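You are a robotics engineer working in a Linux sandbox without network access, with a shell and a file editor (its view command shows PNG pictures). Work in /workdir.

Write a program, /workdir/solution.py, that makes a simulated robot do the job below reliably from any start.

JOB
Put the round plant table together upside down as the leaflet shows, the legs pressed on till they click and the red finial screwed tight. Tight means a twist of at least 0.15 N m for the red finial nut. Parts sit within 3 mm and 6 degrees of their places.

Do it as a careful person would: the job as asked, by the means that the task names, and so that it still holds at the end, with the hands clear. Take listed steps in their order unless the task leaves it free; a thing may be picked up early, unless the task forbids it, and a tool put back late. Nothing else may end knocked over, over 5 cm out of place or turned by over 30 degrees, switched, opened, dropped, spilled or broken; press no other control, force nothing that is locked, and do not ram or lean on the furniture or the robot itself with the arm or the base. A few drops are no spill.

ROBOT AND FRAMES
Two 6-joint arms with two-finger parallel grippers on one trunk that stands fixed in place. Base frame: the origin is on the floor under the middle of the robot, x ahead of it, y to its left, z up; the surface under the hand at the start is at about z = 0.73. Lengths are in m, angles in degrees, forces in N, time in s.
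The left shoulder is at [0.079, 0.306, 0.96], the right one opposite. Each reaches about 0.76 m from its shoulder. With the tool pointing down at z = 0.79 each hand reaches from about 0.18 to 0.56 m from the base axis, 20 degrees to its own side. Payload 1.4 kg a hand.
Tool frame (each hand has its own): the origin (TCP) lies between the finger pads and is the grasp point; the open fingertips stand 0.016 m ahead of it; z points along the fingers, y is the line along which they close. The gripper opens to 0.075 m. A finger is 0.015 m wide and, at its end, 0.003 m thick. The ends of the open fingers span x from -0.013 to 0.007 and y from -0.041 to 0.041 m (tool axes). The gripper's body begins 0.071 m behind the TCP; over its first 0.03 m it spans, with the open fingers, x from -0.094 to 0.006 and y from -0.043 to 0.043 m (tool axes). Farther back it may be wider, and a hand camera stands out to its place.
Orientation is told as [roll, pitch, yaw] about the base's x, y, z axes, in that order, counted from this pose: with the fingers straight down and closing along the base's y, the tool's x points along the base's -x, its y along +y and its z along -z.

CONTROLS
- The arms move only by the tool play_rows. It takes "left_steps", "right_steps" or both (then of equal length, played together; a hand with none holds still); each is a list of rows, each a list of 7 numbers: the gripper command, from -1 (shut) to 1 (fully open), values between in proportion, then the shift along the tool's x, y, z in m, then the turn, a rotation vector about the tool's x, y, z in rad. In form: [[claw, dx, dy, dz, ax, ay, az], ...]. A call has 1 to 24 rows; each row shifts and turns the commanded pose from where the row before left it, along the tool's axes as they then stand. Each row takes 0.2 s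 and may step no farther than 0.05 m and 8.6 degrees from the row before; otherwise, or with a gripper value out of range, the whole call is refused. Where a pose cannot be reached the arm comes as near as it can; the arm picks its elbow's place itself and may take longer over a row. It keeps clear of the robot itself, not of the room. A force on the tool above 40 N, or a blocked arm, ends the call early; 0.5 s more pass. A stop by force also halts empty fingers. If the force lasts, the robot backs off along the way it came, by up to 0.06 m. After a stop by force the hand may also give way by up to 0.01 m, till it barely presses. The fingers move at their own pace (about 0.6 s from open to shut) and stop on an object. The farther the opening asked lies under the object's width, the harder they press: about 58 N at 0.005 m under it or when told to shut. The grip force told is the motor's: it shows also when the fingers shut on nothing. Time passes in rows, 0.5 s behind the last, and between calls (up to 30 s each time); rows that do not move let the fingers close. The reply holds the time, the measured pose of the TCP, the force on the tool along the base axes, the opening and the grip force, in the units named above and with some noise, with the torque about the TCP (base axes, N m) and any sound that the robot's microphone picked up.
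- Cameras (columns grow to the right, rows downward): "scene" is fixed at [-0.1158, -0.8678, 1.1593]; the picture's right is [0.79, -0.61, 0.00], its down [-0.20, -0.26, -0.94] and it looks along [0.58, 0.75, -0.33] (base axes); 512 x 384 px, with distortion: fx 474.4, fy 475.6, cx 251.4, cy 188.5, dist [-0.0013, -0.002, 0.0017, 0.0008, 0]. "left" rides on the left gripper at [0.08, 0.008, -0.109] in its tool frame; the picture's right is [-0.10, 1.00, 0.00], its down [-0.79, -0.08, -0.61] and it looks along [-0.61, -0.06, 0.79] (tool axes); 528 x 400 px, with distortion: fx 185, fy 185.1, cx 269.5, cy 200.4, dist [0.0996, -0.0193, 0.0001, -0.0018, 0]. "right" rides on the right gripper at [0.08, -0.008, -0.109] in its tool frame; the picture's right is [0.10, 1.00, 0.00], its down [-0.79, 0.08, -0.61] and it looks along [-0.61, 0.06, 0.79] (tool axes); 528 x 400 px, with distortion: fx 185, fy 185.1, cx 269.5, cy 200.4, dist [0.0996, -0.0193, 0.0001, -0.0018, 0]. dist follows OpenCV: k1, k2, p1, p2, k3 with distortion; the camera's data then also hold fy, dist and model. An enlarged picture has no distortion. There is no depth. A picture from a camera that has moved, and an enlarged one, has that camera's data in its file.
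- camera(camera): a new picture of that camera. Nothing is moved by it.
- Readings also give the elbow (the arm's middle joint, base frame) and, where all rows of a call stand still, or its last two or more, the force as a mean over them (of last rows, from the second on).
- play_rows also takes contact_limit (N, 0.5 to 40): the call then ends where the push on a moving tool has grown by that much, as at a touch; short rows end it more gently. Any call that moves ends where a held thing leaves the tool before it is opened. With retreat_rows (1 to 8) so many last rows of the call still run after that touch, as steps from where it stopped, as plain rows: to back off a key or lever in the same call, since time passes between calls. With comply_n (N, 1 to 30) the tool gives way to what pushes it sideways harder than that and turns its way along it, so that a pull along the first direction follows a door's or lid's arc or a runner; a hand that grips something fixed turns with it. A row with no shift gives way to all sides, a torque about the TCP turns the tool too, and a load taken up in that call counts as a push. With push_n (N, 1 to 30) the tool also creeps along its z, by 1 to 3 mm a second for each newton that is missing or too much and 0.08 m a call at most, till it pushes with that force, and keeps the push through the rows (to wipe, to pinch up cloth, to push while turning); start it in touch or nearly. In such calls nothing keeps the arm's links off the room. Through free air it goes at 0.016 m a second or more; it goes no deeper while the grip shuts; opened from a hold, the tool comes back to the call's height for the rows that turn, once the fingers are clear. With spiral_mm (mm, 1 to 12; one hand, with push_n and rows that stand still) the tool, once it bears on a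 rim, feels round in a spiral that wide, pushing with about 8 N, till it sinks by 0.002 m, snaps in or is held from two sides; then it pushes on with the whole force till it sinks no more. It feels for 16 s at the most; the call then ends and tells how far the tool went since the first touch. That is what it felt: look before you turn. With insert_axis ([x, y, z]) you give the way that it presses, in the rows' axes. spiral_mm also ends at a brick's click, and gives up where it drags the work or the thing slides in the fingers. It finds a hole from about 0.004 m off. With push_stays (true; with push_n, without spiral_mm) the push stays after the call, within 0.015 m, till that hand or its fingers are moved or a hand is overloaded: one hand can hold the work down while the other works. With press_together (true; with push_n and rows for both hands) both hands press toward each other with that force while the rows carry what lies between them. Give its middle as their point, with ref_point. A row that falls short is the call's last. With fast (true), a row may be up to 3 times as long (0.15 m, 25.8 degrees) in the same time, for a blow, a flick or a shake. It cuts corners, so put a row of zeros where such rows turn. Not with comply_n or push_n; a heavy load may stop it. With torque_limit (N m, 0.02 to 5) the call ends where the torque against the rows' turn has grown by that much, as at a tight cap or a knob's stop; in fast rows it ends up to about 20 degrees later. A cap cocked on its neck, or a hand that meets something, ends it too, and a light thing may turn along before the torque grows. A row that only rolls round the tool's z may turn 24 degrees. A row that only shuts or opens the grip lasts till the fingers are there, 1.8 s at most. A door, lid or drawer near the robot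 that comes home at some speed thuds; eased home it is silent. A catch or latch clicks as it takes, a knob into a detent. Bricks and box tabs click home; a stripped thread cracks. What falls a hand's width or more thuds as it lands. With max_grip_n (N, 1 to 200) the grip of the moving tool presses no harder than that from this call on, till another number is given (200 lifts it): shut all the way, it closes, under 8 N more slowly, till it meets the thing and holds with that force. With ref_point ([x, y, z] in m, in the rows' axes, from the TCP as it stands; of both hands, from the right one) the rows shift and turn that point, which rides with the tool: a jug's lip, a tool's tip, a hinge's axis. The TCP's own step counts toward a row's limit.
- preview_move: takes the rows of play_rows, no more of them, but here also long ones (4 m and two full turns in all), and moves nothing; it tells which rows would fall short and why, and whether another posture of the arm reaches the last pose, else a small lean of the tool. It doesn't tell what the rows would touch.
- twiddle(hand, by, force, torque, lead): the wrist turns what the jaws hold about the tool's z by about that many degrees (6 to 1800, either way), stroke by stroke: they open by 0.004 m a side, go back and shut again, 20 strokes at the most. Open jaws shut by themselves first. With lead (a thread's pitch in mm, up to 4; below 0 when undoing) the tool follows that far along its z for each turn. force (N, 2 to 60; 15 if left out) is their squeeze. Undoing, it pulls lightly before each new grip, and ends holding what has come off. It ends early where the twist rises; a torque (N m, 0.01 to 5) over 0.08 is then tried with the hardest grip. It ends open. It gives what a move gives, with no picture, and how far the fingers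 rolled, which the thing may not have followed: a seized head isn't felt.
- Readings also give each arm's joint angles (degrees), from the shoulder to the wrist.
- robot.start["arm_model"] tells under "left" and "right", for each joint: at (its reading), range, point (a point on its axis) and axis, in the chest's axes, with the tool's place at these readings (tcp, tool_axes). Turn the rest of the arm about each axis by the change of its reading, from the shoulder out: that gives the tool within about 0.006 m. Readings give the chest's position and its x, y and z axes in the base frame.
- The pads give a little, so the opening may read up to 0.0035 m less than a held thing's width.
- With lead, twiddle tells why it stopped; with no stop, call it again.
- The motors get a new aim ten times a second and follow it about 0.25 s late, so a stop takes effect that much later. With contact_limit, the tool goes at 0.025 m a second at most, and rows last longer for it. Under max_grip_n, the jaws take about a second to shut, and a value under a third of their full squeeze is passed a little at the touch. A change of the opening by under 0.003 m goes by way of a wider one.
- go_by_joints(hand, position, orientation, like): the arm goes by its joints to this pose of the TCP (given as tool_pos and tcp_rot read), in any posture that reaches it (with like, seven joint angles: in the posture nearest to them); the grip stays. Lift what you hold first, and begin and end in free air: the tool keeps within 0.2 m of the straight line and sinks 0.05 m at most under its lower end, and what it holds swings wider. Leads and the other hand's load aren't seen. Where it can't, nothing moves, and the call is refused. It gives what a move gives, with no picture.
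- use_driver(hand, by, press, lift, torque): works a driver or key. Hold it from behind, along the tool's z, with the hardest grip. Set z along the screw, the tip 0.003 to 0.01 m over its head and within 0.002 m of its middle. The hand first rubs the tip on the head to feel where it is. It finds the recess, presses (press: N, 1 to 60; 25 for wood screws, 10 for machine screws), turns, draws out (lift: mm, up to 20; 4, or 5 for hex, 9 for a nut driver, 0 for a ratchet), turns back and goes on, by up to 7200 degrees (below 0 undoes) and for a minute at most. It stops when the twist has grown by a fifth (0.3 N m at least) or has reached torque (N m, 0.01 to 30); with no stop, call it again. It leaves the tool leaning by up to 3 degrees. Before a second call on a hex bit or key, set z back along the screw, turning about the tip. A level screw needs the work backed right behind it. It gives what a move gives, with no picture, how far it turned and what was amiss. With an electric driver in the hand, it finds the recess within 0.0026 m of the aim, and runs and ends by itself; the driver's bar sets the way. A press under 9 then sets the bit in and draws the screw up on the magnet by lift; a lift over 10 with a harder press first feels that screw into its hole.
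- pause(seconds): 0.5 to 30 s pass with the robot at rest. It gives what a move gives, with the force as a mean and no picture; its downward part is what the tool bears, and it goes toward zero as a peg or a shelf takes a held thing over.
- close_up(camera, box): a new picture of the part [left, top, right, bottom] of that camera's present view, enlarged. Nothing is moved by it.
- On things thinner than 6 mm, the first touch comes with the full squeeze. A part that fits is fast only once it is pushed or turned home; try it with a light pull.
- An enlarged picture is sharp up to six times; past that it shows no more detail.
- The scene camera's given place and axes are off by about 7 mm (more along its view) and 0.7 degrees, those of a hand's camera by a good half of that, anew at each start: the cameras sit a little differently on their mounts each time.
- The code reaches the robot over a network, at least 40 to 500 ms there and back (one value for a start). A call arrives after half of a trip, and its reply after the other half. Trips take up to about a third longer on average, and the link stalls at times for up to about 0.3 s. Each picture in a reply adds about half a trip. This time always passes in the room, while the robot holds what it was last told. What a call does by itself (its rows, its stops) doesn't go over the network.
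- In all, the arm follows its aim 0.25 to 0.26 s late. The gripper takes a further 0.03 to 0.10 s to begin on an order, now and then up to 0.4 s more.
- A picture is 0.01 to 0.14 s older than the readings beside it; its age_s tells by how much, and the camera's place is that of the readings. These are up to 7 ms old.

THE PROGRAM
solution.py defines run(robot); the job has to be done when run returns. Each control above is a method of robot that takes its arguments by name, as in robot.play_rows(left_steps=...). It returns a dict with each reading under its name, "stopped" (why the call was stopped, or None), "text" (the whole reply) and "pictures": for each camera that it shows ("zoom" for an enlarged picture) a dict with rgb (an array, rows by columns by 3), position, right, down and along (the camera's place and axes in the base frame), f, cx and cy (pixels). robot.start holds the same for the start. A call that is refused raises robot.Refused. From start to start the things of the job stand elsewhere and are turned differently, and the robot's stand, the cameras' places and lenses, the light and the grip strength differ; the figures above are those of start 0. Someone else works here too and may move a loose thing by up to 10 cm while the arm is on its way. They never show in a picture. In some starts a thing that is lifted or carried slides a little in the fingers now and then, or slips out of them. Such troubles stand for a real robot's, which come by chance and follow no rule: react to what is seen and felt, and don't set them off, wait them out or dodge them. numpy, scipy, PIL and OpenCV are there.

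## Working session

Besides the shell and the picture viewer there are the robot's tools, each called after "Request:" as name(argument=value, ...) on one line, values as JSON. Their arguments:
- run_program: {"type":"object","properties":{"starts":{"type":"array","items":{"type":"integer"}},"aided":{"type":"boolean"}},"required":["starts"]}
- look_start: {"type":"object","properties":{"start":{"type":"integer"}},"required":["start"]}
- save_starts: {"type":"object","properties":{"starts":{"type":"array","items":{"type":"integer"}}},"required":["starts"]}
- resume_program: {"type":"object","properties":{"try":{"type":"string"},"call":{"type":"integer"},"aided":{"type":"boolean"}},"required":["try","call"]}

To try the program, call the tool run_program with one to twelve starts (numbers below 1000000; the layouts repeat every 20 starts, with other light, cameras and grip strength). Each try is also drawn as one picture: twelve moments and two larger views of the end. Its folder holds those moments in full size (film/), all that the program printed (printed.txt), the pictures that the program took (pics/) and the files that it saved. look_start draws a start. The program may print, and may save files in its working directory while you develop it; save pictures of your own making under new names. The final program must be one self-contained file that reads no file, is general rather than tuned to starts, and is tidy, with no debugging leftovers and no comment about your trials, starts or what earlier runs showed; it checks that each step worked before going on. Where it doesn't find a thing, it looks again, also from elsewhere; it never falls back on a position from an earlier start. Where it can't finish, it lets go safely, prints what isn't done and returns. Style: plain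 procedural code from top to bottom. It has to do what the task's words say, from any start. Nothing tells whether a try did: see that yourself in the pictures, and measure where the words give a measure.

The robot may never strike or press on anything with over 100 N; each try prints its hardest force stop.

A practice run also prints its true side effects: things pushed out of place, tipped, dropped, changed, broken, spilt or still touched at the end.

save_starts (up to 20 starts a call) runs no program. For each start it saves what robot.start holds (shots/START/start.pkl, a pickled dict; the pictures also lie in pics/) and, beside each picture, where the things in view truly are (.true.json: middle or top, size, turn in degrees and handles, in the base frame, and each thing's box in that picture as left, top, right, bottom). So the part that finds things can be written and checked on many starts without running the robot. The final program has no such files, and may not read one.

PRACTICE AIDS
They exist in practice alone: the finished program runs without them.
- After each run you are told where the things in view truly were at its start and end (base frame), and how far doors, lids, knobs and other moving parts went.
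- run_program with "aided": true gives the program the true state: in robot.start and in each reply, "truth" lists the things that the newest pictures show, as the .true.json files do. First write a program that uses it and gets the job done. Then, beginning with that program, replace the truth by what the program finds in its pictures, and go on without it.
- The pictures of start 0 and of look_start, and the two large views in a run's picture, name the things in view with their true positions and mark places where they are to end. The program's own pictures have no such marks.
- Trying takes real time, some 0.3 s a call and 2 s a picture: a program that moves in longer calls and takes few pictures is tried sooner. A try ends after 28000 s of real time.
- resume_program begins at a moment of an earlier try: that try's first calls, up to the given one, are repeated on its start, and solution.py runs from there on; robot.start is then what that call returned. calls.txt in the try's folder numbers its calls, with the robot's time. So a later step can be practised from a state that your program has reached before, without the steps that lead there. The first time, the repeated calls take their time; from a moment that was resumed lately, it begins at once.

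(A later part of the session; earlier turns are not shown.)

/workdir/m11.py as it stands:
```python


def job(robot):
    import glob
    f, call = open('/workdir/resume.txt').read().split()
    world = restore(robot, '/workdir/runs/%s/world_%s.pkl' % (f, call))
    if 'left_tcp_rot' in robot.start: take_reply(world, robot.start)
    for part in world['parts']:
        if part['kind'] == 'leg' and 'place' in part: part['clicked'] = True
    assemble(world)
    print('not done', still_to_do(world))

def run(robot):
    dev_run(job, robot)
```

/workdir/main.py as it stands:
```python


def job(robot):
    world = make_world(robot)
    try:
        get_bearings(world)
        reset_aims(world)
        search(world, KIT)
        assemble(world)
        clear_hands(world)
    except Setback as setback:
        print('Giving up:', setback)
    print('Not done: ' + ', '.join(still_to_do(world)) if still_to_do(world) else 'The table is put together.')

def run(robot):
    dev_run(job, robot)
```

View /workdir/v/m.png

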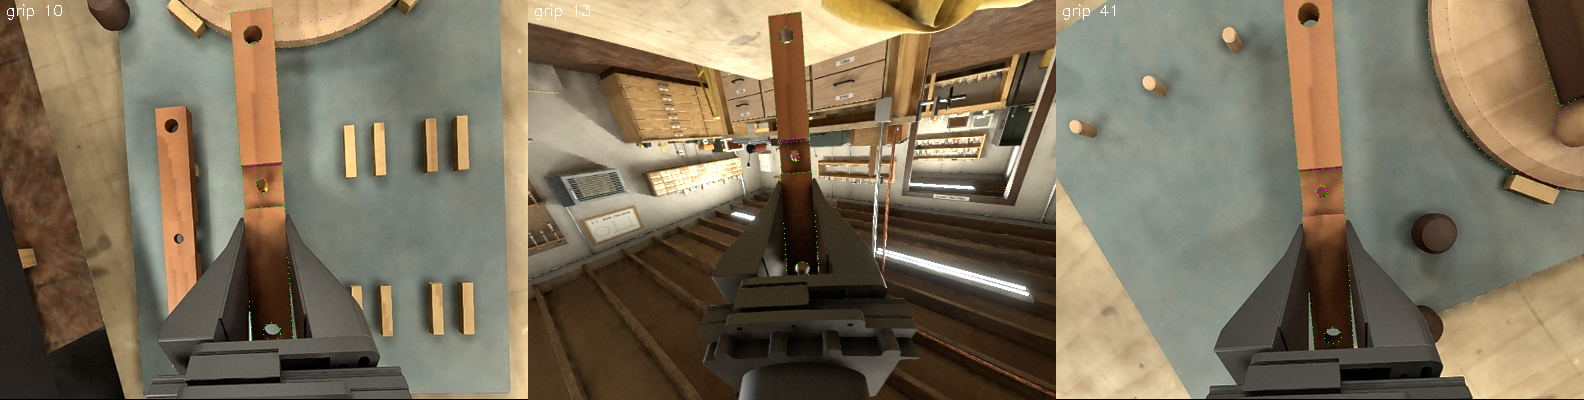

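```bash
cd /workdir && ls src && wc -l src/*.py main.py && cat src/i_work.py
```

```text
a_geom.py
b_shapes.py
c_vision.py
d_arm.py
e_look.py
f_find.py
g_plan.py
h_watch.py
i_work.py
y_dev.py
   213 src/a_geom.py
   116 src/b_shapes.py
   156 src/c_vision.py
   394 src/d_arm.py
   167 src/e_look.py
   311 src/f_find.py
   238 src/g_plan.py
   161 src/h_watch.py
   533 src/i_work.py
    56 src/y_dev.py
    16 main.py
  2361 total


# --------------------------------------------------------------------------------------------- taking and leaving parts

# How far a held part commonly shifts and turns in the fingers, along the tool's axes.
CREEP = np.array([1, 0.4, 1]) * MM, np.array([0.7, 2, 0.7]) * DEG


def park(world, arm):
    """Takes an arm out of the way, to its own side."""
    goal = np.array([55 * arm['side'], 0, 10, 80, 0, 0]) * DEG
    if length(goal - arm['angles']) > 5 * DEG:
        travel(world, arm, goal)


def held_part(arm):
    return dict(arm['held'], T=hand_pose(arm) @ arm['grip'])


def measure_grip(world, arm, view, shift, tilt):
    """Measures how the held part sits between the fingers.

    Since it was last known it has likely moved by no more than shift and tilt; a farther slide needs plainer evidence.
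    """
    hand, part = hand_pose(arm), held_part(arm)
    small, axes = part['kind'] in SMALL, np.kron(np.eye(2), hand[:3, :3])
    pivot = pose(middle_of(part) if small else apply(hand, PINCH), hand[:3, :3])
    bare, fits = dict(view, hands=hand_bodies(hand, arm['opening'])), []
    # How large a small part looks tells too little of how far off it is.
    ray = unit(pivot[:3, 3] - view['T'][:3, 3])
    rolled = [(3, way * lean) for lean in range(50, 180, 25) for way in (-1, 1) if small]
    for widening, lean in [(1, 0), (3, 0), (3, -12), (3, 12), (4, -25), (4, 25)] + rolled:
        information = axes @ spread(shift * [widening, 1, widening], tilt * widening) @ axes.T
        information[:3, :3] += small * np.outer(ray, ray) / (0.18 * max(shift) * widening) ** 2
        steps = search_steps(resolution(view, pivot[:3, 3]) * widening * (max(shift) + max(tilt) * 0.04) / MM)
        guess = dict(part, T=pivot @ pose(rotation=turn(lean * DEG * Y)) @ inverse(pivot) @ part['T'])
        fit = fit_pose([bare], [guess], scenery(world), pivot, information, steps[:1] + steps)
        fit = judge(world, [bare], {**part, **fit, 'T': fit['T'] @ inverse(pivot) @ guess['T']}, scenery(world))
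        slid, swung = length(twist_between(pivot, fit['T'] @ inverse(part['T']) @ pivot).reshape(2, 3))
        doubt = min(0.07, 6 * slid + 0.3 * swung) + (15 if small else 4) * slid + 0.04 * swung
        fits.append(dict(fit, merit=fit['merit'] - 0.15 * fit['holes'] - doubt))
        if max(fit['share'] - fit['spill'] for fit in fits) > (0.87 if len(fits) < 6 else 0.8) and len(fits) <= 6:
            break
    best = max(fits, key=lambda fit: fit['merit'])
    note('grip', twist_between(np.eye(4), inverse(pivot) @ best['T'] @ inverse(part['T']) @ pivot), best['share'], [f['merit'] for f in fits], best['count'], arm['opening'] / MM)  # DEV
    keep(world, 'grip', bare, part=part, best=best, hand=hand, opening=arm['opening'], shift=shift, tilt=tilt)  # DEV
    if best['share'] > 0.4:
        arm['grip'] = inverse(hand) @ best['T']


def back_off(world, arm, way):
    """Moves the hand by as much of this way as the arm can reach."""
    for share in (1, 0.7, 0.4):
        T = shifted(hand_pose(arm), share * way)
        if room_in_joints(posture_for(arm, T)) > 0:
            return glide(world, arm, T)


def let_go(world, arm, opening):
    """Eases the arm, opens the fingers and draws them back."""
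    if arm['held']:
        arm['held']['T'], arm['held'] = held_part(arm)['T'], None
    ease(world, arm, opening)
    back_off(world, arm, -STAND_OFF * hand_pose(arm)[:3, 2])


def approach(world, arm, part, step):
    """Brings the fingers just short of a loose part; tells the tool's pose, or None if it lies otherwise than planned."""
    before, kind = part['T'], part['kind']
    park(world, other_arm(world, arm))
    world['tried'].append(step['tool'])
    travel(world, arm, reach(arm, step['tool'] @ pose(-STAND_OFF * Z)), step['opening'])
    observe(world, arm)
    if not examine(world, arm, part) or part['kind'] != kind:
        review(world, part)
        raise Setback('the %s is not seen where it was' % kind)
    if kind in ROUND:
        part['T'] = pose(part['T'][:3, 3], swing(before[:3, 2], part['T'][:3, 2]) @ before[:3, :3])
    tool = part['T'] @ inverse(before) @ step['tool']
    change = twist_between(step['tool'], tool)
    if length(change[:3]) > 0.008 or length(change[3:]) > 6 * DEG or room_in_joints(posture_for(arm, tool)) < 0:
        world['tried'].pop()
        return None
    x, y, z = apply(inverse(tool), points_of(part)).T
    short = 0.02 - z[(np.abs(x + 0.005) < 0.012) & (np.abs(y) > 0.4 * step['width'])].min(initial=-0.002)
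    glide(world, arm, tool @ pose(-(short + 0.002) * Z))
    home_in(world, arm, tool @ pose(-short * Z), [PINCH], (1.6, 6), 3, tool[:3, 2] / -tool[2, 2])
    return tool


def take(world, arm, part, step):
    """Picks a loose part up, unless a close look shows that it lies otherwise than the step was planned for."""
    tool = approach(world, arm, part, step)
    if tool is None:
        return
    # Where the pads have little purchase, the fingers go on till they rest on what is in their way.
    scant = purchase(part, tool[None], np.array([step['width']]))[0] < 45
    deep = tool @ pose(1.5 * MM * Z * (scant and room_in_joints(posture_for(arm, tool @ pose(2 * MM * Z))) > 0))
    glide(world, arm, deep @ pose(-MM * Z), pace=0.005)
    if home_in(world, arm, deep, [PINCH], (2.5, 1.8), 3) > 2.2:
        let_go(world, arm, step['opening'])
        raise Setback('the fingers do not get down to the %s' % part['kind'])
    set_fingers(world, arm, 0)
    note('closed', arm['opening'] / MM, arm['squeeze'], twist_between(tool, hand_pose(arm)))  # DEV
    if not -5 * MM < arm['opening'] - step['width'] < 4 * MM + 0.02 * step['skew']:
        let_go(world, arm, max(step['opening'], arm['opening'] + 0.01))
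        raise Setback('the fingers missed the %s' % part['kind'])
    offset = apply(inverse(hand_pose(arm)) @ tool, PINCH) - PINCH
    arm.update(held=part, grip=shifted(step['grip'], offset * [1, 0, 1]))
    world['tried'] = []
    drop_views(world)
    back_off(world, arm, LIFT * Z)
    view = look(world, arm['name'], surroundings(held_part(arm), 0.012))
    measure_grip(world, arm, view, np.array([2, 0.7, 2]) * MM, np.array([2, 3, 2]) * DEG + 0.2 * step['skew'])
    part['ill held'] = purchase(dict(part, T=arm['grip']), np.eye(4)[None], np.array([step['width']]))[0] < 25
    note('grip purchase', purchase(dict(part, T=arm['grip']), np.eye(4)[None], np.array([step['width']]))[0], scant)  # DEV


def set_down(world, arm, T, opening):
    """Leaves the held part on the felt, at T."""
    travel(world, arm, reach(arm, shifted(T, 0.03 * Z) @ inverse(arm['grip'])))
    observe(world, arm)
    measure_grip(world, arm, look(world, arm['name'], surroundings(held_part(arm), 0.012)), *CREEP)
    tool = T @ inverse(arm['grip'])
    tool[2, 3] += max(0, BENCH_Z + BOARD_HEIGHT - apply(tool, carried_points(arm))[:, 2].min())
    glide(world, arm, shifted(tool, 0.006 * Z))
    home_in(world, arm, shifted(tool, 0.003 * Z), [PINCH], (1.5, 2), 2)
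    bear(world, arm, [reach(arm, shifted(tool, height * MM * Z)) for height in (1, -1, -3)], 0, PINCH)
    let_go(world, arm, opening)
    drop_views(world)


def put_away(world, arm):
    """Leaves the held part anywhere on the bare felt, as near to a resting pose as its grip allows."""
    opening, spots = arm['opening'] + 0.014, np.array(free_spots(world, arm['held'], 200)) @ inverse(arm['grip'])
    park(world, other_arm(world, arm))
    for tilt in sorted(np.arange(-90, 91, 10) * DEG, key=abs):
        tools = spots @ pose(rotation=turn(tilt * Y))
        tools[:, 2, 3] += BENCH_Z + BOARD_HEIGHT - spread_out(tools, carried_points(arm))[..., 2].min(1)
        tools = tools[np.isfinite(strain(arm, tools))]
        costs = strain(arm, tools) + crowding(arm, pose(2 * MM * Z) @ tools, opening, [], scenery(world))
        if np.isfinite(costs).any():
            return set_down(world, arm, tools[costs.argmin()] @ arm['grip'], opening)
    raise Setback('there is no room to put the %s down' % arm['held']['kind'])


def empty_hands(world):
    for arm in world['arms'].values():
        if arm['held']:
            put_away(world, arm)


def get_hold_of(world, part, goal):
    """Gets a loose part into a hand that can take it to the goal, with as many changes of grip as that takes.

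    Tells the arm, the pose that the part will have there, and how far the fingers may open there.
    """
    for _ in range(14):
        step = next_step(world, part, goal)
        if not step:
            empty_hands(world)
            raise Setback('no grip leads the %s to its place' % part['kind'])
        arm = step['arm']
        if not arm['held']:
            take(world, arm, part, step)
        elif step['T'] is not goal:
            set_down(world, arm, step['tool'] @ arm['grip'], step['opening'])
        else:
            return arm, step['tool'] @ arm['grip'], step['opening']
    raise Setback('the %s gets no nearer to its place' % part['kind'])


def rake_in(world, stretcher, part):
    """Draws a small part that lies too far off for the fingers nearer, with the end of a stretcher."""
    spot, inward = ground_under(world, middle_of(part)), way_to_arm(world, part)
    halo = spot + ring(np.array([[8], [16], [24]]) * MM, 4 * MM, np.arange(18) * 20 * DEG).reshape(-1, 1, 3)

    def worth(stroke):
        swept = distances(without(scenery(world), part, stretcher), halo + np.linspace(0.2, 1, 9)[:, None] * stroke)
        return stroke @ unit(inward) - 0.004 * np.sum(swept < 0)

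    stroke = max((turn(angle * DEG * Z) @ unit(inward) * far for angle in range(-20, 21, 10)
                  for far in (0.04, 0.065, 0.09)), key=worth)
    down = unit(-0.16 * Z - unit(stroke) * (length(inward) - GRIP_RANGE))
    across = unit(np.cross(Z, stroke))
    edge = pose(spot - 0.024 * unit(stroke) + 6 * MM * Z, np.column_stack([down, across, np.cross(down, across)]))
    arm, T, _ = get_hold_of(world, stretcher, edge @ pose((-99 * MM, 0, -12 * MM)))
    travel(world, arm, reach(arm, shifted(T, LIFT * Z) @ inverse(arm['grip'])))
    measure_grip(world, arm, observe(world, arm), *CREEP)
    if examine(world, arm, part):
        tool = shifted(T, (middle_of(part) - spot) * [1, 1, 0]) @ inverse(arm['grip'])
        tip = apply(arm['grip'] @ inverse(T), edge[:3, 3])
        for offset in [0.018 * Z, *np.outer((0, 0.15, 0.4, 0.7, 1), stroke)]:
            glide(world, arm, shifted(tool, offset), pace=0.005)
            home_in(world, arm, shifted(tool, offset), [tip], (5, 3), 3)
        back_off(world, arm, LIFT * Z)
    forget(world, part)
    search(world, [part['kind']])


# ---------------------------------------------------------------------------------------------- joining the parts

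# How far each part slides on over its dowels, tenons or stud.
ENTRY = dict(rail=10 * MM, leg=16 * MM, lower=21 * MM, upper=21 * MM, nut=1 * MM, foot=9 * MM)
MOUTHS = {kind: np.array([solid['middle'] for solid in SOLIDS[kind]
                          if solid['paint'] == PAINT['hole'] and solid['middle'][2] < MM]) for kind in KIT}


def tool_over(world, arm, place, offset):
    """The hand's pose that holds its part at this offset from a place on the table's top."""
    return shifted(world['top']['T'] @ place, offset) @ inverse(arm['grip'])


def offsets_from(world, part, place):
    """How far the mouths of a part's holes are from where they belong."""
    return apply(part['T'], MOUTHS[part['kind']]) - apply(world['top']['T'] @ place, MOUTHS[part['kind']])


def sight(world, arm, place):
    """Finds the hand, the table and the held part in one close picture of the place."""
    around = ring(0.05, np.array([[-0.01], [0.02]]), np.arange(8) * np.pi / 4).reshape(-1, 3)
    view = look(world, arm['name'], np.vstack([apply(world['top']['T'] @ place, around), points_of(held_part(arm))]))
    if locate_hand(world, arm, [view]):
        locate_top(world, view)
    measure_grip(world, arm, view, *CREEP)


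def stirring(count, force):
    """Level forces that go round, grow and end, to help a part find its way and slide on."""
    return ring(np.append(np.linspace(0.3, 1, count - 2), [0, 0]) * force, 0.0, np.arange(count) * 60 * DEG)


def press(world, arm, place, heights, forces, first=()):
    """Leads the held part through these heights over its place under these forces, and tells how high it stays."""
    postures = [*first, *(reach(arm, tool_over(world, arm, place, height * Z)) for height in heights)]
    bear(world, arm, postures, forces, arm['grip'][:3, 3])
    note('press', heights[-1] / MM, forces[-1] * MM, list(offsets_from(world, held_part(arm), place)), arm['force'] * MM)  # DEV
    return offsets_from(world, held_part(arm), place)[:, 2].max()


def start_on(world, arm, place, aside):
    """Lines the held part up just over its dowels and dips it onto them; tells how high it then is."""
    kind, spot = arm['held']['kind'], (world['top']['T'] @ place)[:3, 3]
    entry, shoulder = ENTRY[kind], np.eye(6)[1]
    # A leg comes down outside its corner, since the rails' ends leave it next to no room.
    outside = (kind == 'leg') * 0.11 * (spot - world['top']['T'][:3, 3]) * [1, 1, 0]
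    for above in (22, 8) if kind == 'leg' else (8,):
        glide(world, arm, tool_over(world, arm, place, outside + (entry + above * MM) * Z))
    home_in(world, arm, tool_over(world, arm, place, outside + (entry + 7 * MM) * Z), apply(arm['grip'], MOUTHS[kind]), (4, 4), 3)
    sight(world, arm, place)
    # The dip is the shoulder's alone, which makes its way certain.
    motion = jacobian(joint_frames(arm, arm['angles']), spot + entry * Z)[:3] @ shoulder
    way = motion / -motion[2]
    home_in(world, arm, tool_over(world, arm, place, aside + (entry - 0.5 * MM) * Z - 4 * MM * way),
            apply(arm['grip'], MOUTHS[kind]), (0.7, 3), 7, way)
    gap = offsets_from(world, held_part(arm), place)[:, 2].max() - entry
    dip = [arm['angles'] + shoulder * depth / -motion[2] for depth in np.linspace(0.3, 1, 3) * (gap + 3.5 * MM)]
    return press(world, arm, place, entry - np.array([5, 6]) * MM, np.array([0, 0, 0, 0, 0, -1])[:, None] * Z, dip + dip[-1:])


def press_home(world, arm, place, height):
    """Presses the held part down from this height, harder if need be; tells if it has clicked or is seen to sit."""
    part = arm['held']
    height = press(world, arm, place, np.array([2, 1, 0, 0, 0]) * height / 3, np.array([1, 2, 3, 5, 5])[:, None] * -Z)
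    for force in (7, 10):
        if 'clicked' in part if part['kind'] == 'leg' else height < 0.5 * MM:
            break
        height = press(world, arm, place, [0] * 10, stirring(10, 2) - force * Z)
    if part['kind'] == 'leg':
        return 'clicked' in part
    ease(world, arm)
    sight(world, arm, place)
    note('final', part['kind'], list(offsets_from(world, held_part(arm), place)))  # DEV
    return length(offsets_from(world, held_part(arm), place) + 0.7 * MM * Z).max() < 2.8 * MM


def seat(world, arm, place, aside):
    """One try at putting the held part on its dowels or tenons and pressing it home; tells if it then sits."""
    entry = ENTRY[arm['held']['kind']]
    height = start_on(world, arm, place, aside)
    if abs(height - entry) < 3.5 * MM:
        height = press(world, arm, place, [entry - 4 * MM] * 14, stirring(14, 2.2) - Z)
    for _ in range(2):
        if height > entry - 3.5 * MM:
            break
        if press_home(world, arm, place, height):
            return True
        height = offsets_from(world, held_part(arm), place)[:, 2].max()
    return False


def mount(world, arm, place):
    """Joins the held part to the table, aiming a little aside each time if it does not go on."""
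    part = arm['held']
    away = unit((middle_of(held_part(arm)) - (hand_pose(arm) @ arm['mount'])[:3, 3]) * [1, 1, 0])
    for farther, across in np.array([(0, 0), (0, 0), (1.6, 0), (-1.6, 0), (0, 1.2), (0, -1.2), (3, 0), (-3, 0)]) * MM:
        aside = farther * away + across * np.cross(Z, away)
        try:
            if (start_nut if part['kind'] == 'nut' else seat)(world, arm, place, aside):
                return
        except Stop:
            if 'clicked' in part:
                return
    back_off(world, arm, LIFT * Z)
    part['ill held'] = part['kind'] != 'leg' or part['tries'] > 2
    raise Setback('the %s does not go on' % part['kind'])


def inspect(world, arm, newest):
    """Checks in a close picture that a part sits in its place, and its neighbours too; what doesn't is loose again."""
    view = look(world, arm['name'], surroundings(newest, 0.05))
    if not locate_hand(world, arm, [view]):
        return
    locate_top(world, view)
    for part in landmarks(world)[2:]:
        if 'clicked' in part or 'turned' in part or distances([newest], points_of(part)).min() > 0.01:
            continue
        seated = fit_part(world, [view], part, spread(0.6 * MM, DEG), 0.002, without(scenery(world), part))
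        note('confirm', part['kind'], part is newest, list(offsets_from(world, seated, part['place'])), seated['share'], seated['seen'])  # DEV
        keep(world, 'confirm', view, part=dict(part), best=seated) if part is newest else None  # DEV
        if seated['seen'] > 0.4 and seated['share'] < 0.7:
            free = measure_part(world, view, part)
            if free['share'] > max(0.7, seated['share'] + 0.2) and length(offsets_from(world, free, part['place'])).max() > 3 * MM:
                print('The %s is not in its place.' % part['kind'])
                part.update(free)
                del part['place']
            elif has_gone(world, view, part):
                forget(world, part)


# -------------------------------------------------------------------------------------------------- the finial nut

THREAD = 6 * MM
PITCH = 1 * MM
TIGHT = 0.15
NUT_OPENING = 41 * MM


def spun(T, angle):
    """T turned clockwise about its own upright axis."""
    return T @ pose(rotation=turn(-angle * Z))


def stroke_for(world, arm, T, grip):
    """The pose from which the hand can turn a nut at T farthest with this grip, and how far that is."""
    starts = np.array([spun(T, angle) for angle in np.arange(0, 360, 15) * DEG])
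    usable = strain(arm, starts @ inverse(grip)) < 1.0
    usable[usable] = np.isfinite(crowding(arm, starts[usable] @ inverse(grip), NUT_OPENING, [make_body('nut', T)], scenery(world)))
    runs = [len(list(itertools.takewhile(bool, np.roll(usable, -first)[:13]))) for first in range(24)]
    first = max(range(24), key=lambda first: runs[first] + 0.5 * usable[first - 1] + 0.4 * usable[(first + 13) % 24])
    return starts[first], (runs[first] - 1) * 15 * DEG


def arc(arm, T, first, last):
    """The postures that lead the hand round a nut at T, between these angles."""
    angles = np.linspace(first, last, 2 + int(abs(last - first) / (15.5 * DEG)))
    return [reach(arm, spun(T, angle) @ inverse(arm['grip'])) for angle in angles[1:]]


def wind(world, arm, T, first, last, push, **options):
    """Turns the nut at T between these angles, unless the move is stopped; tells the angle reached."""
    try:
        bear(world, arm, arc(arm, T, first, last), -push * Z, arm['grip'][:3, 3], pace=0.045, **options)
    except Stop:
        return (first + last) / 2 + twist_between(hand_pose(arm) @ arm['grip'], spun(T, (first + last) / 2))[5]
    return last


def twist_felt(arm, T):
    return arm['torque'][2] + np.cross(hand_pose(arm)[:3, 3] - T[:3, 3], arm['force'])[2]


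def start_nut(world, arm, place, aside):
    """One try at starting the held nut on its stud; tells if it then holds against a light push to either side."""
    if start_on(world, arm, place, aside) > ENTRY['nut'] + 3 * MM:
        return False
    T, span = stroke_for(world, arm, world['top']['T'] @ place, arm['grip'])
    wind(world, arm, T, 0, span, 3, torque_limit=0.3)
    posture, ends = arm['angles'], []
    for way in (1, -1):
        bear(world, arm, [posture] * 3, way * 1.5 * hand_pose(arm)[:3, 1], arm['grip'][:3, 3])
        ends.append(middle_of(held_part(arm)))
    note('final nut play', ends[0] - ends[1])  # DEV
    if length(ends[0] - ends[1]) < 5.5 * MM:
        bear(world, arm, [posture] * 3, 0, arm['grip'][:3, 3])
        return True
    follow(world, arm, arc(arm, shifted(T, 3 * MM * Z), span, 0))
    return False


def grip_nut(world, arm, T):
    home_in(world, arm, T @ inverse(arm['grip']), [PINCH], (2, 2), 2)
    set_fingers(world, arm, 0)
    if not 21 * MM < arm['opening'] < 27 * MM:
        let_go(world, arm, NUT_OPENING)
        raise Setback('the fingers missed the nut')


def go_to_nut(world, T):
    """Brings the hand that can turn a nut at T farthest over it; tells the arm and its stroke."""
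    grips = grips_on('nut')[0]
    grips = inverse(grips[np.isclose(spread_out(grips, PINCH[None])[:, 0, 2], 10.5 * MM) & (grips[:, 2, 2] < -0.75)])
    offers = [(arm, grip, *stroke_for(world, arm, T, grip)) for arm in world['arms'].values() for grip in grips]
    arm, grip, T, span = max(offers, key=lambda offer: offer[3] - offer[1][2, 2] - length(hand_pose(offer[0])[:3, 3] - T[:3, 3]))
    note('stroke', arm['name'], span / DEG, grip)  # DEV
    if span <= 0:
        raise Setback('no hand can turn the nut')
    park(world, other_arm(world, arm))
    travel(world, arm, reach(arm, T @ inverse(grip) @ pose(-0.04 * Z)), NUT_OPENING)
    locate_top(world, observe(world, arm))
    arm['grip'] = grip
    return arm, T[:3, :3], span


def tighten(world, nut):
    """Screws the started nut down stroke by stroke; once it binds, by small steps till the twist is well past tight."""
    down = shifted(places_for('nut')[0], -THREAD * Z)
    arm, start, span = go_to_nut(world, world['top']['T'] @ down)
    glide(world, arm, pose(nut['T'][:3, 3], start) @ inverse(arm['grip']))
    # While the nut runs free, the twist that is felt is only the friction of the thread and of the joints.
    running, rises, angle, binds = nut.setdefault('running', [0.1]), [], 0, False
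    while nut.setdefault('turned', 0) < 1.5 * 2 * np.pi * THREAD / PITCH:
        T = pose(nut['T'][:3, 3], start)
        if angle > span - 4 * DEG:
            ease(world, arm, NUT_OPENING)
            follow(world, arm, arc(arm, shifted(T, 2 * MM * Z), angle, 0), pace=0.045)
            angle = 0
        if arm['claw'] > -1:
            grip_nut(world, arm, T)
        before = angle
        if binds:
            # Bearing down keeps the table from turning along.
            angle = wind(world, arm, T, angle, angle + 4 * DEG, 7)
            rises.append(twist_felt(arm, T) - np.median(running))
            binds = len(rises) < 3 or max(rises[-3:]) > TIGHT / 2
        else:
            angle = wind(world, arm, T, angle, span, 4, torque_limit=0.25)
            running, rises = running + [twist_felt(arm, T)] * int(angle == span), []
            binds = angle != span
        note('wind', angle / DEG, twist_felt(arm, T), inverse(T) @ hand_pose(arm) @ arm['grip'])  # DEV
        nut.update(turned=nut['turned'] + max(angle - before, 4 * DEG), running=running)
        nut['place'] = shifted(down, max(THREAD - PITCH * nut['turned'] / (2 * np.pi), 0) * Z)
        set_top(world, world['top']['T'])
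        if len(rises) > 8 or sum(rises[-2:]) / 2 > 1.5 * TIGHT:
            break
    let_go(world, arm, NUT_OPENING)
    view = look(world, arm['name'], surroundings(nut, 0.04))
    locate_hand(world, arm, [view])
    locate_top(world, view)
    fit = fit_part(world, [view], nut, spread((0.5 * MM, 0.5 * MM, 2 * MM), DEG), 0.004, without(scenery(world), nut))
    note('final tight', rises, nut['turned'] / DEG, offsets_from(world, fit, down)[0], fit['share'])  # DEV
    keep(world, 'confirm', view, part=dict(nut), best=fit)  # DEV
    if sum(rises[-2:]) / 2 < TIGHT or offsets_from(world, fit, down)[0, 2] > 2 * MM:
        raise Setback('the nut is not down and tight')
    nut['tight'] = True


# --------------------------------------------------------------------------------------------------- the whole job

def install(world, part):
    """Brings a loose part to its place and joins it to the table."""
    place = next_place(world, part)
    goal = world['top']['T'] @ place
    arm, T, opening = get_hold_of(world, part, goal)
    if part['kind'] == 'nut':
        T = stroke_for(world, arm, goal, arm['grip'])[0]
    place = level_pose(place @ inverse(goal) @ T, place[2, 3])
    travel(world, arm, reach(arm, tool_over(world, arm, place, LIFT * Z)))
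    locate_top(world, observe(world, arm))
    mount(world, arm, place)
    part.update(place=place, T=world['top']['T'] @ place)
    arm['held'] = None
    let_go(world, arm, opening)
    inspect(world, arm, part)


def still_to_do(world):
    """The steps that are left, in the leaflet's order: kinds of parts to put on, and the tightening."""
    built = [part['kind'] for part in world['parts'] if 'place' in part]
    built += ['tightening' for part in world['parts'] if 'tight' in part]
    order = ('rail', 'leg', 'lower', 'upper', 'nut', 'tightening', 'foot')
    return [kind for kind in order for _ in range(KIT.get(kind, 1) - built.count(kind))]


def choose_part(world, kind):
    """The part to go on with: one that is in hand, else the handiest of this kind that has given the least trouble."""
    for arm in world['arms'].values():
        if arm['held']:
            return arm['held']
    if missing_kinds(world):
        search(world, [kind])
    parts = [part for part in loose_parts(world) if part['kind'] == kind]
    if not parts:
        raise Setback('no %s is to be seen' % kind)
    return min(parts, key=lambda part: part.get('tries', 0) + length(way_to_arm(world, part)))


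def advance(world, kind):
    """One go at the next step. While there is a stretcher left to rake with, parts out of reach are seen to first."""
    if kind == 'tightening':
        note('===== tighten')  # DEV
        return tighten(world, next(part for part in world['parts'] if part['kind'] == 'nut'))
    part = choose_part(world, kind)
    note('=====', part['kind'], part['T'])  # DEV
    part['tries'] = part.get('tries', 0) + 1
    far = [other for other in loose_parts(world)
           if other['kind'] in SMALL and length(way_to_arm(world, other)) > GRIP_RANGE]
    if far and part['kind'] in TWINS and part['tries'] <= 2:
        return rake_in(world, part, far[0])
    return install(world, part)


def assemble(world):
    """Works through the steps; after a setback it tries again, till too many have come without any headway."""
    setbacks, fewest = 0, len(still_to_do(world))
    while still_to_do(world) and setbacks < 7:
        try:
            checkpoint(world)  # DEV
            advance(world, still_to_do(world)[0])
        except (Setback, world['robot'].Refused) as setback:
            print('Setback:', setback)
            note('SETBACK', setback)  # DEV
        left = len(still_to_do(world))
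        setbacks, fewest = (setbacks + 1) * (left >= fewest), min(left, fewest)


def clear_hands(world):
    """Puts down what is still held and takes both arms away from the work."""
    with suppress(Setback):
        empty_hands(world)
    for arm in world['arms'].values():
        with suppress(Setback):
            park(world, arm)
```

```bash
cd /workdir && cat main.py && cat rs.sh && cat mk.sh
```

```text
def job(robot):
    world = make_world(robot)
    try:
        get_bearings(world)
        reset_aims(world)
        search(world, KIT)
        assemble(world)
        clear_hands(world)
    except Setback as setback:
        print('Giving up:', setback)
    print('Not done: ' + ', '.join(still_to_do(world)) if still_to_do(world) else 'The table is put together.')

def run(robot):
    dev_run(job, robot)
#!/bin/bash
# rs.sh folder call [number of steps to do]
echo $1 $2 > /workdir/resume.txt
sed "s/^    assemble(world)/    n = len(still_to_do(world)) - ${3:-99}; full = still_to_do; globals()['still_to_do'] = lambda w: full(w)[:len(full(w)) - n] if n > 0 else full(w)\n    assemble(world)/" m11.py > /tmp/m.py; ./mk.sh /tmp/m.py
#!/bin/bash
# usage: mk.sh main.py
cat /workdir/src/[a-y]_*.py $1 > /workdir/solution.py
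python3 /workdir/lint.py /workdir/solution.py | grep undefined; python3 -c "import ast;ast.parse(open('/workdir/solution.py').read())"
```

```bash
cd /workdir && cat src/h_watch.py src/e_look.py
```

```text
# ------------------------------------------------------------------------------------ keeping track of the loose parts

def loose_parts(world):
    return [part for part in resting_parts(world) if 'place' not in part]


def drop_views(world):
    """Discards the pictures that the search goes by, since things have moved."""
    world.update(views=[], mistaken=[])


def forget(world, part):
    """Strikes a part that is not where it was thought to be: either it has been moved, or it never was there."""
    note('forget', part['kind'], part['T'], 'measured' in part)  # DEV
    world.update(parts=without(world['parts'], part), mistaken=world['mistaken'] + [part])
    if 'measured' in part:
        drop_views(world)


def has_gone(world, view, part):
    """Whether a view plainly shows the part's place without the part."""
    inner, others = middle_of(part) + 0.7 * (points_of(part) - middle_of(part)), without(scenery(world), part)
    seen = in_sight(view, inner, others)
    shown = read_map(view, material_maps(world, view)[MATERIALS[part['kind']]], project(view, inner[seen]))
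    return (seen.mean() > 0.7 and resolution(view, middle_of(part)) > 0.5 and shown.mean() < -0.7
            and fit_part(world, [view], part, spread(3 * MM, 2 * DEG), 0.004, others)['share'] < 0.55)


def observe(world, arm):
    """Takes a picture with a hand's camera, finds the hand by it and brings the list of loose parts up to date."""
    view = look(world, arm['name'])
    if locate_hand(world, arm, [view]):
        for part in loose_parts(world):
            if has_gone(world, view, part):
                forget(world, part)
        world['views'] = world['views'][-9:] + [view]
    return view


def go_and_look(world, points, worth):
    """Observes the points from the best place that a hand's camera can get to; tells the arm, if there is one."""
    offers = [(*vantage(world, arm, points, worth), arm) for arm in world['arms'].values()]
    for value, goal, arm in sorted(offers, key=lambda offer: -offer[0]):
        with suppress(Setback):
            if value:
                travel(world, arm, goal, None if arm['held'] else IDLE_OPENING)
                observe(world, arm)
                return arm


def tilted(part, vector):
    """A copy of the part, turned about its middle."""
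    centre = pose(MIDDLES[part['kind']])
    return dict(part, T=nudged(part['T'] @ centre, np.concatenate([[0, 0, 0], vector])) @ inverse(centre))


def rivals(world, view, part, others):
    """Other poses that a part may have near its own: those that its colour suggests, and leaning ones."""
    kind, steps = part['kind'], np.arange(-45, 46, 3) * MM
    grid = ground_under(world, middle_of(part) + np.stack(np.meshgrid(steps, steps, [0]), -1).reshape(-1, 3))
    shown = unexplained(world, view, MATERIALS[kind], [body for body in others if body.get('kind') in POINTS])
    found = [make_body(kind, T) for stance in STANCES[kind] for T in propose_poses([view], [shown], grid, kind, stance)[:1]]
    if kind == 'leg':
        return found + leaning(part)
    if kind in SMALL:
        leans = [*ring(30 * DEG, 0.0, np.arange(4) * 90 * DEG), *ring(90 * DEG, 0.0, np.arange(4) * 45 * DEG)]
        return found + [tilted(first, lean) for first in found[:1] for lean in leans]
    return found + [tilted(first, lean * DEG * first['T'][:3, 0]) for first in found[:1] for lean in (-15, 15)]


def surroundings(part, margin):
    return points_of(part) + margin * unit(points_of(part) - middle_of(part))


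def measure_part(world, view, part):
    """The best fit of a resting part in a close view, from near where it is thought to be."""
    others = without(scenery(world), part)

    def likelihood(fit):
        return fit['merit'] + 0.04 * fit['T'][:3, 2] @ part['T'][:3, 2] - length(middle_of(fit) - middle_of(part))

    fits = [fit_resting(world, [view], part, freedom(part), others)]
    if fits[0]['share'] - fits[0]['spill'] < 0.88 or not fits[0]['good'] or fits[0]['seen'] < 0.95:
        for guess in [part] + rivals(world, view, part, others):
            fits += [fit_resting(world, [view], guess, information, others) for information in (freedom(guess), LOOSE)]
    best = max(fits, key=lambda fit: likelihood(fit) - 0.4 * min(fit['holes'], 0))
    # The outline alone tells neither which side is up nor one stretcher from the other.
    alike = [tilted(best, np.pi * best['T'][:3, 0])]
    if may_be_twin(world, part):
        alike += [make_body(TWINS[part['kind']], guess['T']) for guess in (best, alike[0])]
    fits += [fit_resting(world, [view], guess, freedom(guess), others) for guess in alike]
    best = max(fits, key=likelihood)
    note('examine', part['kind'], part['T'], '->', best['kind'], best['T'], *[best[k] for k in ('good', 'share', 'count', 'colour', 'spill', 'seen', 'holes')], [f['merit'] for f in fits])  # DEV
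    keep(world, 'examine', view, part=dict(part), best=best)  # DEV
    return best


def is_listed(world, part):
    return any(part is other for other in world['parts'])


def examine(world, arm, part):
    """Measures a loose part closely from where the hand stands, and tells if it is there."""
    if not is_listed(world, part):
        return False
    view = look(world, arm['name'], surroundings(part, 0.012))
    locate_hand(world, arm, [view])
    fit = measure_part(world, view, part)
    if fit['good']:
        for other in loose_parts(world):
            if other['kind'] == fit['kind'] != part['kind']:
                other.update(make_body(part['kind'], other['T']))
        part.update(fit, measured=True)
    return fit['good']


def review(world, part):
    """Measures a loose part from where a hand stands or else from where it is seen best; strikes it if it is not there."""
    points = points_of(part)[::4]

    def quality(arm):
        view = place_view(world, dict(world['lenses'][arm['name']]))
        seen = in_sight(view, points, without(scenery(world), part))
        return sight_quality(view['T'][:3, 3], middle_of(part)) * (seen.mean() > 0.9)

    arm = max(world['arms'].values(), key=quality)
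    if not is_listed(world, part) or quality(arm) > 0.4 and examine(world, arm, part):
        return
    arm = go_and_look(world, points, lambda seen: seen.mean(-1) + seen.min(-1)) or arm
    if is_listed(world, part) and not examine(world, arm, part):
        forget(world, part)


def search(world, kinds):
    """Looks the bench over from ever new places till all parts of these kinds are found or no view is worth taking."""
    cells = bench_grid(world, 0.035) + 0.012 * Z
    cells = cells[distances(world['fixtures'], cells + 0.04 * Z) > 0]
    near = np.all(np.abs(apply(inverse(world['board']['T']), cells))[:, :2] < (0.22, 0.47), 1)
    weights, known = np.where(near, 1.0, 0.25), np.zeros(len(cells))
    for _ in range(14):
        if not any(view['camera'] == 'scene' for view in world['views']):
            for arm in world['arms'].values():
                observe(world, arm)
            world['views'].append(look(world, 'scene'))
        for view in world['views']:
            if view['camera'] != 'scene':
                known = np.maximum(known, in_sight(view, cells, scenery(world)) * sight_quality(view['T'][:3, 3], cells))
        find_parts(world, world['views'])
        unseen = [box('hand', (-200, 300), (-480, 480), (0, 166))]
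        world['unknown'] = [dict(solids=unseen, T=world['board']['T'])] * ('leg' in missing_kinds(world))
        for part in [part for part in loose_parts(world) if 'measured' not in part]:
            review(world, part)
        note('search', missing_kinds(world))  # DEV
        if not set(kinds) & set(missing_kinds(world)):
            break
        if not go_and_look(world, cells, lambda seen: np.maximum(seen - 0.8 * known, 0) ** 2 @ weights):
            break
    world['unknown'] = []
    drop_views(world)


# -------------------------------------------------------------------------------------- finding the board and hands

def place_view(world, view):
    """Sets a view's camera where it truly is, and notes the hands that may hide things in it."""
    arm = world['arms'].get(view['camera'])
    if arm:
        T = hand_pose(arm)
        own = hand_bodies(T, arm['opening']) + ([dict(arm['held'], T=T @ arm['grip'])] if arm['held'] else [])
        view.update(T=T @ arm['mount'], hands=own + arm_bodies(other_arm(world, arm)))
    else:
        view.update(T=world['scene'], hands=[body for arm in world['arms'].values() for body in arm_bodies(arm)])
    return view


def look(world, camera, points=None):
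    """A new picture; with points, enlarged to just show them."""
    whole = place_view(world, dict(world['lenses'][camera]))
    if points is None:
        picture = world['robot'].camera(camera=camera)['pictures'][camera]
    else:
        pixels = project(whole, points).clip(0, whole['size'])
        least = max(1 / 6, resolution(whole, points).mean() / 3)
        half = whole['size'] * np.clip((np.ptp(pixels, axis=0) + 16) / whole['size'], least, 1).max() / 2
        middle = np.clip((pixels.min(0) + pixels.max(0)) / 2, half, whole['size'] - half)
        frame = [int(round(edge)) for edge in (*(middle - half), *(middle + half))]
        picture = world['robot'].close_up(camera=camera, box=frame)['pictures']['zoom']
    return place_view(world, dict(make_view(picture), camera=camera))


def search_steps(reach):
    """Ever shorter reaches (px) for a fit whose first guess may be off by this much."""
    reaches = [float(np.clip(reach, 4, 70))]
    while reaches[-1] > 3:
        reaches.append(max(3.0, reaches[-1] / 2.3))
    return reaches


def landmarks(world):
    return [world['board'], world['top']] + [part for part in resting_parts(world) if 'place' in part]


def fit_camera(world, views, T, information, reach, start=None):
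    """Where the frame T, on which the views' camera rides, truly is, judged by the board and what is built on it."""
    known = landmarks(world)
    fit = fit_pose(views, known, without(scenery(world), *known), T, information, search_steps(reach), start)
    return dict(fit, T=nudged(T @ inverse(fit['T']) @ T, np.zeros(6)))


def locate_hand(world, arm, views):
    """Corrects the arm's calibration by pictures of its camera, and the pictures' poses with it."""
    T, rates, random = hand_pose(arm), error_rates(arm), np.random.default_rng(0)
    doubt = rates @ arm['doubt'] @ rates.T
    sway = np.sqrt(np.diag(doubt)[3:].max() + np.diag(doubt)[:3].max() / 0.2 ** 2)
    for widening in (1, 1.5, 1.5, 2, 2, 2, 2, 2, 3, 3) if sway > 1.2 * DEG else (1, 3):
        start = nudged(T, random.multivariate_normal(np.zeros(6), doubt * (widening - 1) * 2))
        reach = 3 * sway * np.sqrt(widening) * max(view['f'][0] for view in views)
        fit = fit_camera(world, views, T, np.linalg.inv(doubt) / widening ** 2, reach, start)
        note('locate', arm['name'], twist_between(T, fit['T']), fit['share'], fit['count'], sway / DEG)  # DEV
        if fit['share'] > (np.interp(sway / DEG, (0.6, 1.5), (0.58, 0.74)) if fit['count'] > 40 else 0.8) and fit['count'] > 14:
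            arm['doubt'][30:, 30:] += (widening ** 2 - 1) * np.diag(ERROR_SPREAD[5] ** 2)
            learn_errors(arm, rates, fit['T'], fit['won'])
            for view in views:
                place_view(world, view)
            return True
    return False


def locate_top(world, view):
    """Follows the table's top, which has some play between its chocks, with all that is built on it."""
    built = landmarks(world)[1:]
    fit = fit_pose([view], built, without(scenery(world), *built), world['top']['T'],
                   spread((MM, MM, 0.01 * MM), (0.01 * DEG, 0.01 * DEG, 1.5 * DEG)),
                   search_steps(3 * resolution(view, world['top']['T'][:3, 3])))
    note('top', twist_between(world['top']['T'], fit['T']), twist_between(world['board']['T'], fit['T']), fit['share'], fit['count'])  # DEV
    if fit['share'] > 0.6 and fit['count'] > 40:
        set_top(world, fit['T'])


def set_top(world, T):
    world['top']['T'] = level_pose(T, BENCH_Z + BOARD_HEIGHT)
    for part in landmarks(world)[2:]:
        part['T'] = world['top']['T'] @ part['place']


def fit_mount(arm, view):
    """Learns from a picture of the open fingers how the camera sits on the hand."""
    T = view['T'] @ inverse(arm['mount'])
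    roots = project(view, apply(T, [0.0065, 0, -0.042]))
    fit = fit_pose([dict(view, size=np.minimum(view['size'], [np.inf, roots[1]]), hands=[])],
                   hand_bodies(T, FULL_OPENING)[:2], [], T, spread(4 * MM, 0.4 * DEG), search_steps(0.09 * view['f'][0]))
    note('mount', arm['name'], twist_between(np.eye(4), inverse(T) @ fit['T']), fit['share'])  # DEV
    if fit['share'] > 0.7:
        arm['mount'] = inverse(fit['T']) @ view['T']
    return fit['share'] > 0.7


def find_board(world, view):
    """Finds the felt board with the round top on it in a view, and returns the camera's pose in the board's frame."""
    cell = 0.01
    xs, ys = np.meshgrid(np.arange(-0.3, 1.2, cell), np.arange(-1.2, 1.2, cell), indexing='ij')
    pixels = project(view, np.stack([xs, ys, np.full_like(xs, BENCH_Z + BOARD_HEIGHT)], -1))
    colours = sample(view, pixels)
    coolness = ((colours @ [-1, 0.5, 0.5] / (colours.sum(-1) + 30)).clip(-0.08, 0.01) + 0.035) * in_frame(view, pixels)
    offsets = np.stack(np.meshgrid(*[np.arange(-48, 49) * cell] * 2, [0], indexing='ij'), -1)[:, :, 0]
    guesses = []
    for yaw in np.arange(-90, 90, 3) * DEG:
        beyond = (np.abs(offsets @ turn(yaw * Z))[..., :2] - [0.15, 0.4]).max(-1)
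        felt = (beyond < 0) & (length(offsets) > 0.12)
        wood = ~felt & (beyond < 0.05)
        match = cv2.filter2D(coolness, -1, felt / felt.sum() - wood / wood.sum(), borderType=cv2.BORDER_CONSTANT)
        guesses.append((match.max(), xs.flat[match.argmax()], ys.flat[match.argmax()], yaw))
    fits = []
    for (_, x, y, yaw), flip in itertools.product(sorted(guesses)[-3:], (0, np.pi)):
        set_board(world, pose((x, y, BENCH_Z), turn((yaw + flip) * Z)))
        fit = fit_camera(world, [view], view['T'], spread(0.03, 2 * DEG), 0.03 * view['f'][0])
        fits.append(dict(fit, T=inverse(world['board']['T']) @ fit['T']))
    best = max(fits, key=lambda fit: fit['share'])
    return best['T'] if best['share'] > 0.55 and best['count'] > 60 else None


def set_board(world, T):
    world['board'], world['top'] = make_body('board', T), make_body('top', shifted(T, BOARD_HEIGHT * Z))


def level_pose(T, height):
    return pose((*T[:2, 3], height), turn(np.arctan2(T[1, 0], T[0, 0]) * Z))


def make_world(robot):
    start = robot.start
    lenses = {name: dict(make_view(picture), camera=name) for name, picture in start['pictures'].items()}
    return dict(robot=robot, arms={name: make_arm(start, name) for name in HANDS}, lenses=lenses, parts=[],
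                gains={}, views=[], mistaken=[], unknown=[], tried=[], random=np.random.default_rng(0),
                scene=lenses['scene']['T'], fixtures=[dict(solids=STAND, T=np.eye(4), berth=8 * MM)])


def get_bearings(world):
    """Finds the board and the true poses of the three cameras."""
    for attempt, name in enumerate(('scene', 'scene') + HANDS):
        first = look(world, name) if attempt else place_view(world, dict(world['lenses'][name]))
        camera = find_board(world, first)
        if camera is not None:
            break
    else:
        raise Setback('the parts board is not to be seen')
    board = level_pose(first['T'] @ inverse(camera), BENCH_Z)
    set_board(world, board)
    offsets = []
    for arm in world['arms'].values():
        fit_mount(arm, place_view(world, dict(world['lenses'][arm['name']])))
        if hasattr(world['robot'], 'camera'):  # DEV
            fit_mount(arm, look(world, arm['name'], apply(hand_pose(arm), [(0.007, -0.06, -0.04), (0.007, 0.06, -0.04), (0.01, 0, 0.02)])))
        kept = dict(errors=arm['errors'].copy(), doubt=arm['doubt'].copy())
        if locate_hand(world, arm, [place_view(world, dict(world['lenses'][arm['name']]))]):
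            offsets.append(twist_between(hand_pose(arm), arm['read'])[:3] * [1, 1, 0])
        arm.update(kept)
    set_board(world, shifted(board, np.mean(offsets or [0], 0)))
    if first['camera'] == 'scene':
        world['scene'] = world['board']['T'] @ camera
    views = [place_view(world, dict(lens)) for lens in world['lenses'].values()]
    views = [view for view in views if view['camera'] == 'scene' or locate_hand(world, world['arms'][view['camera']], [view])]
    for view in views:
        colour_balance(world, view)
    find_leaflet(world, views)
    world['views'] = views
```

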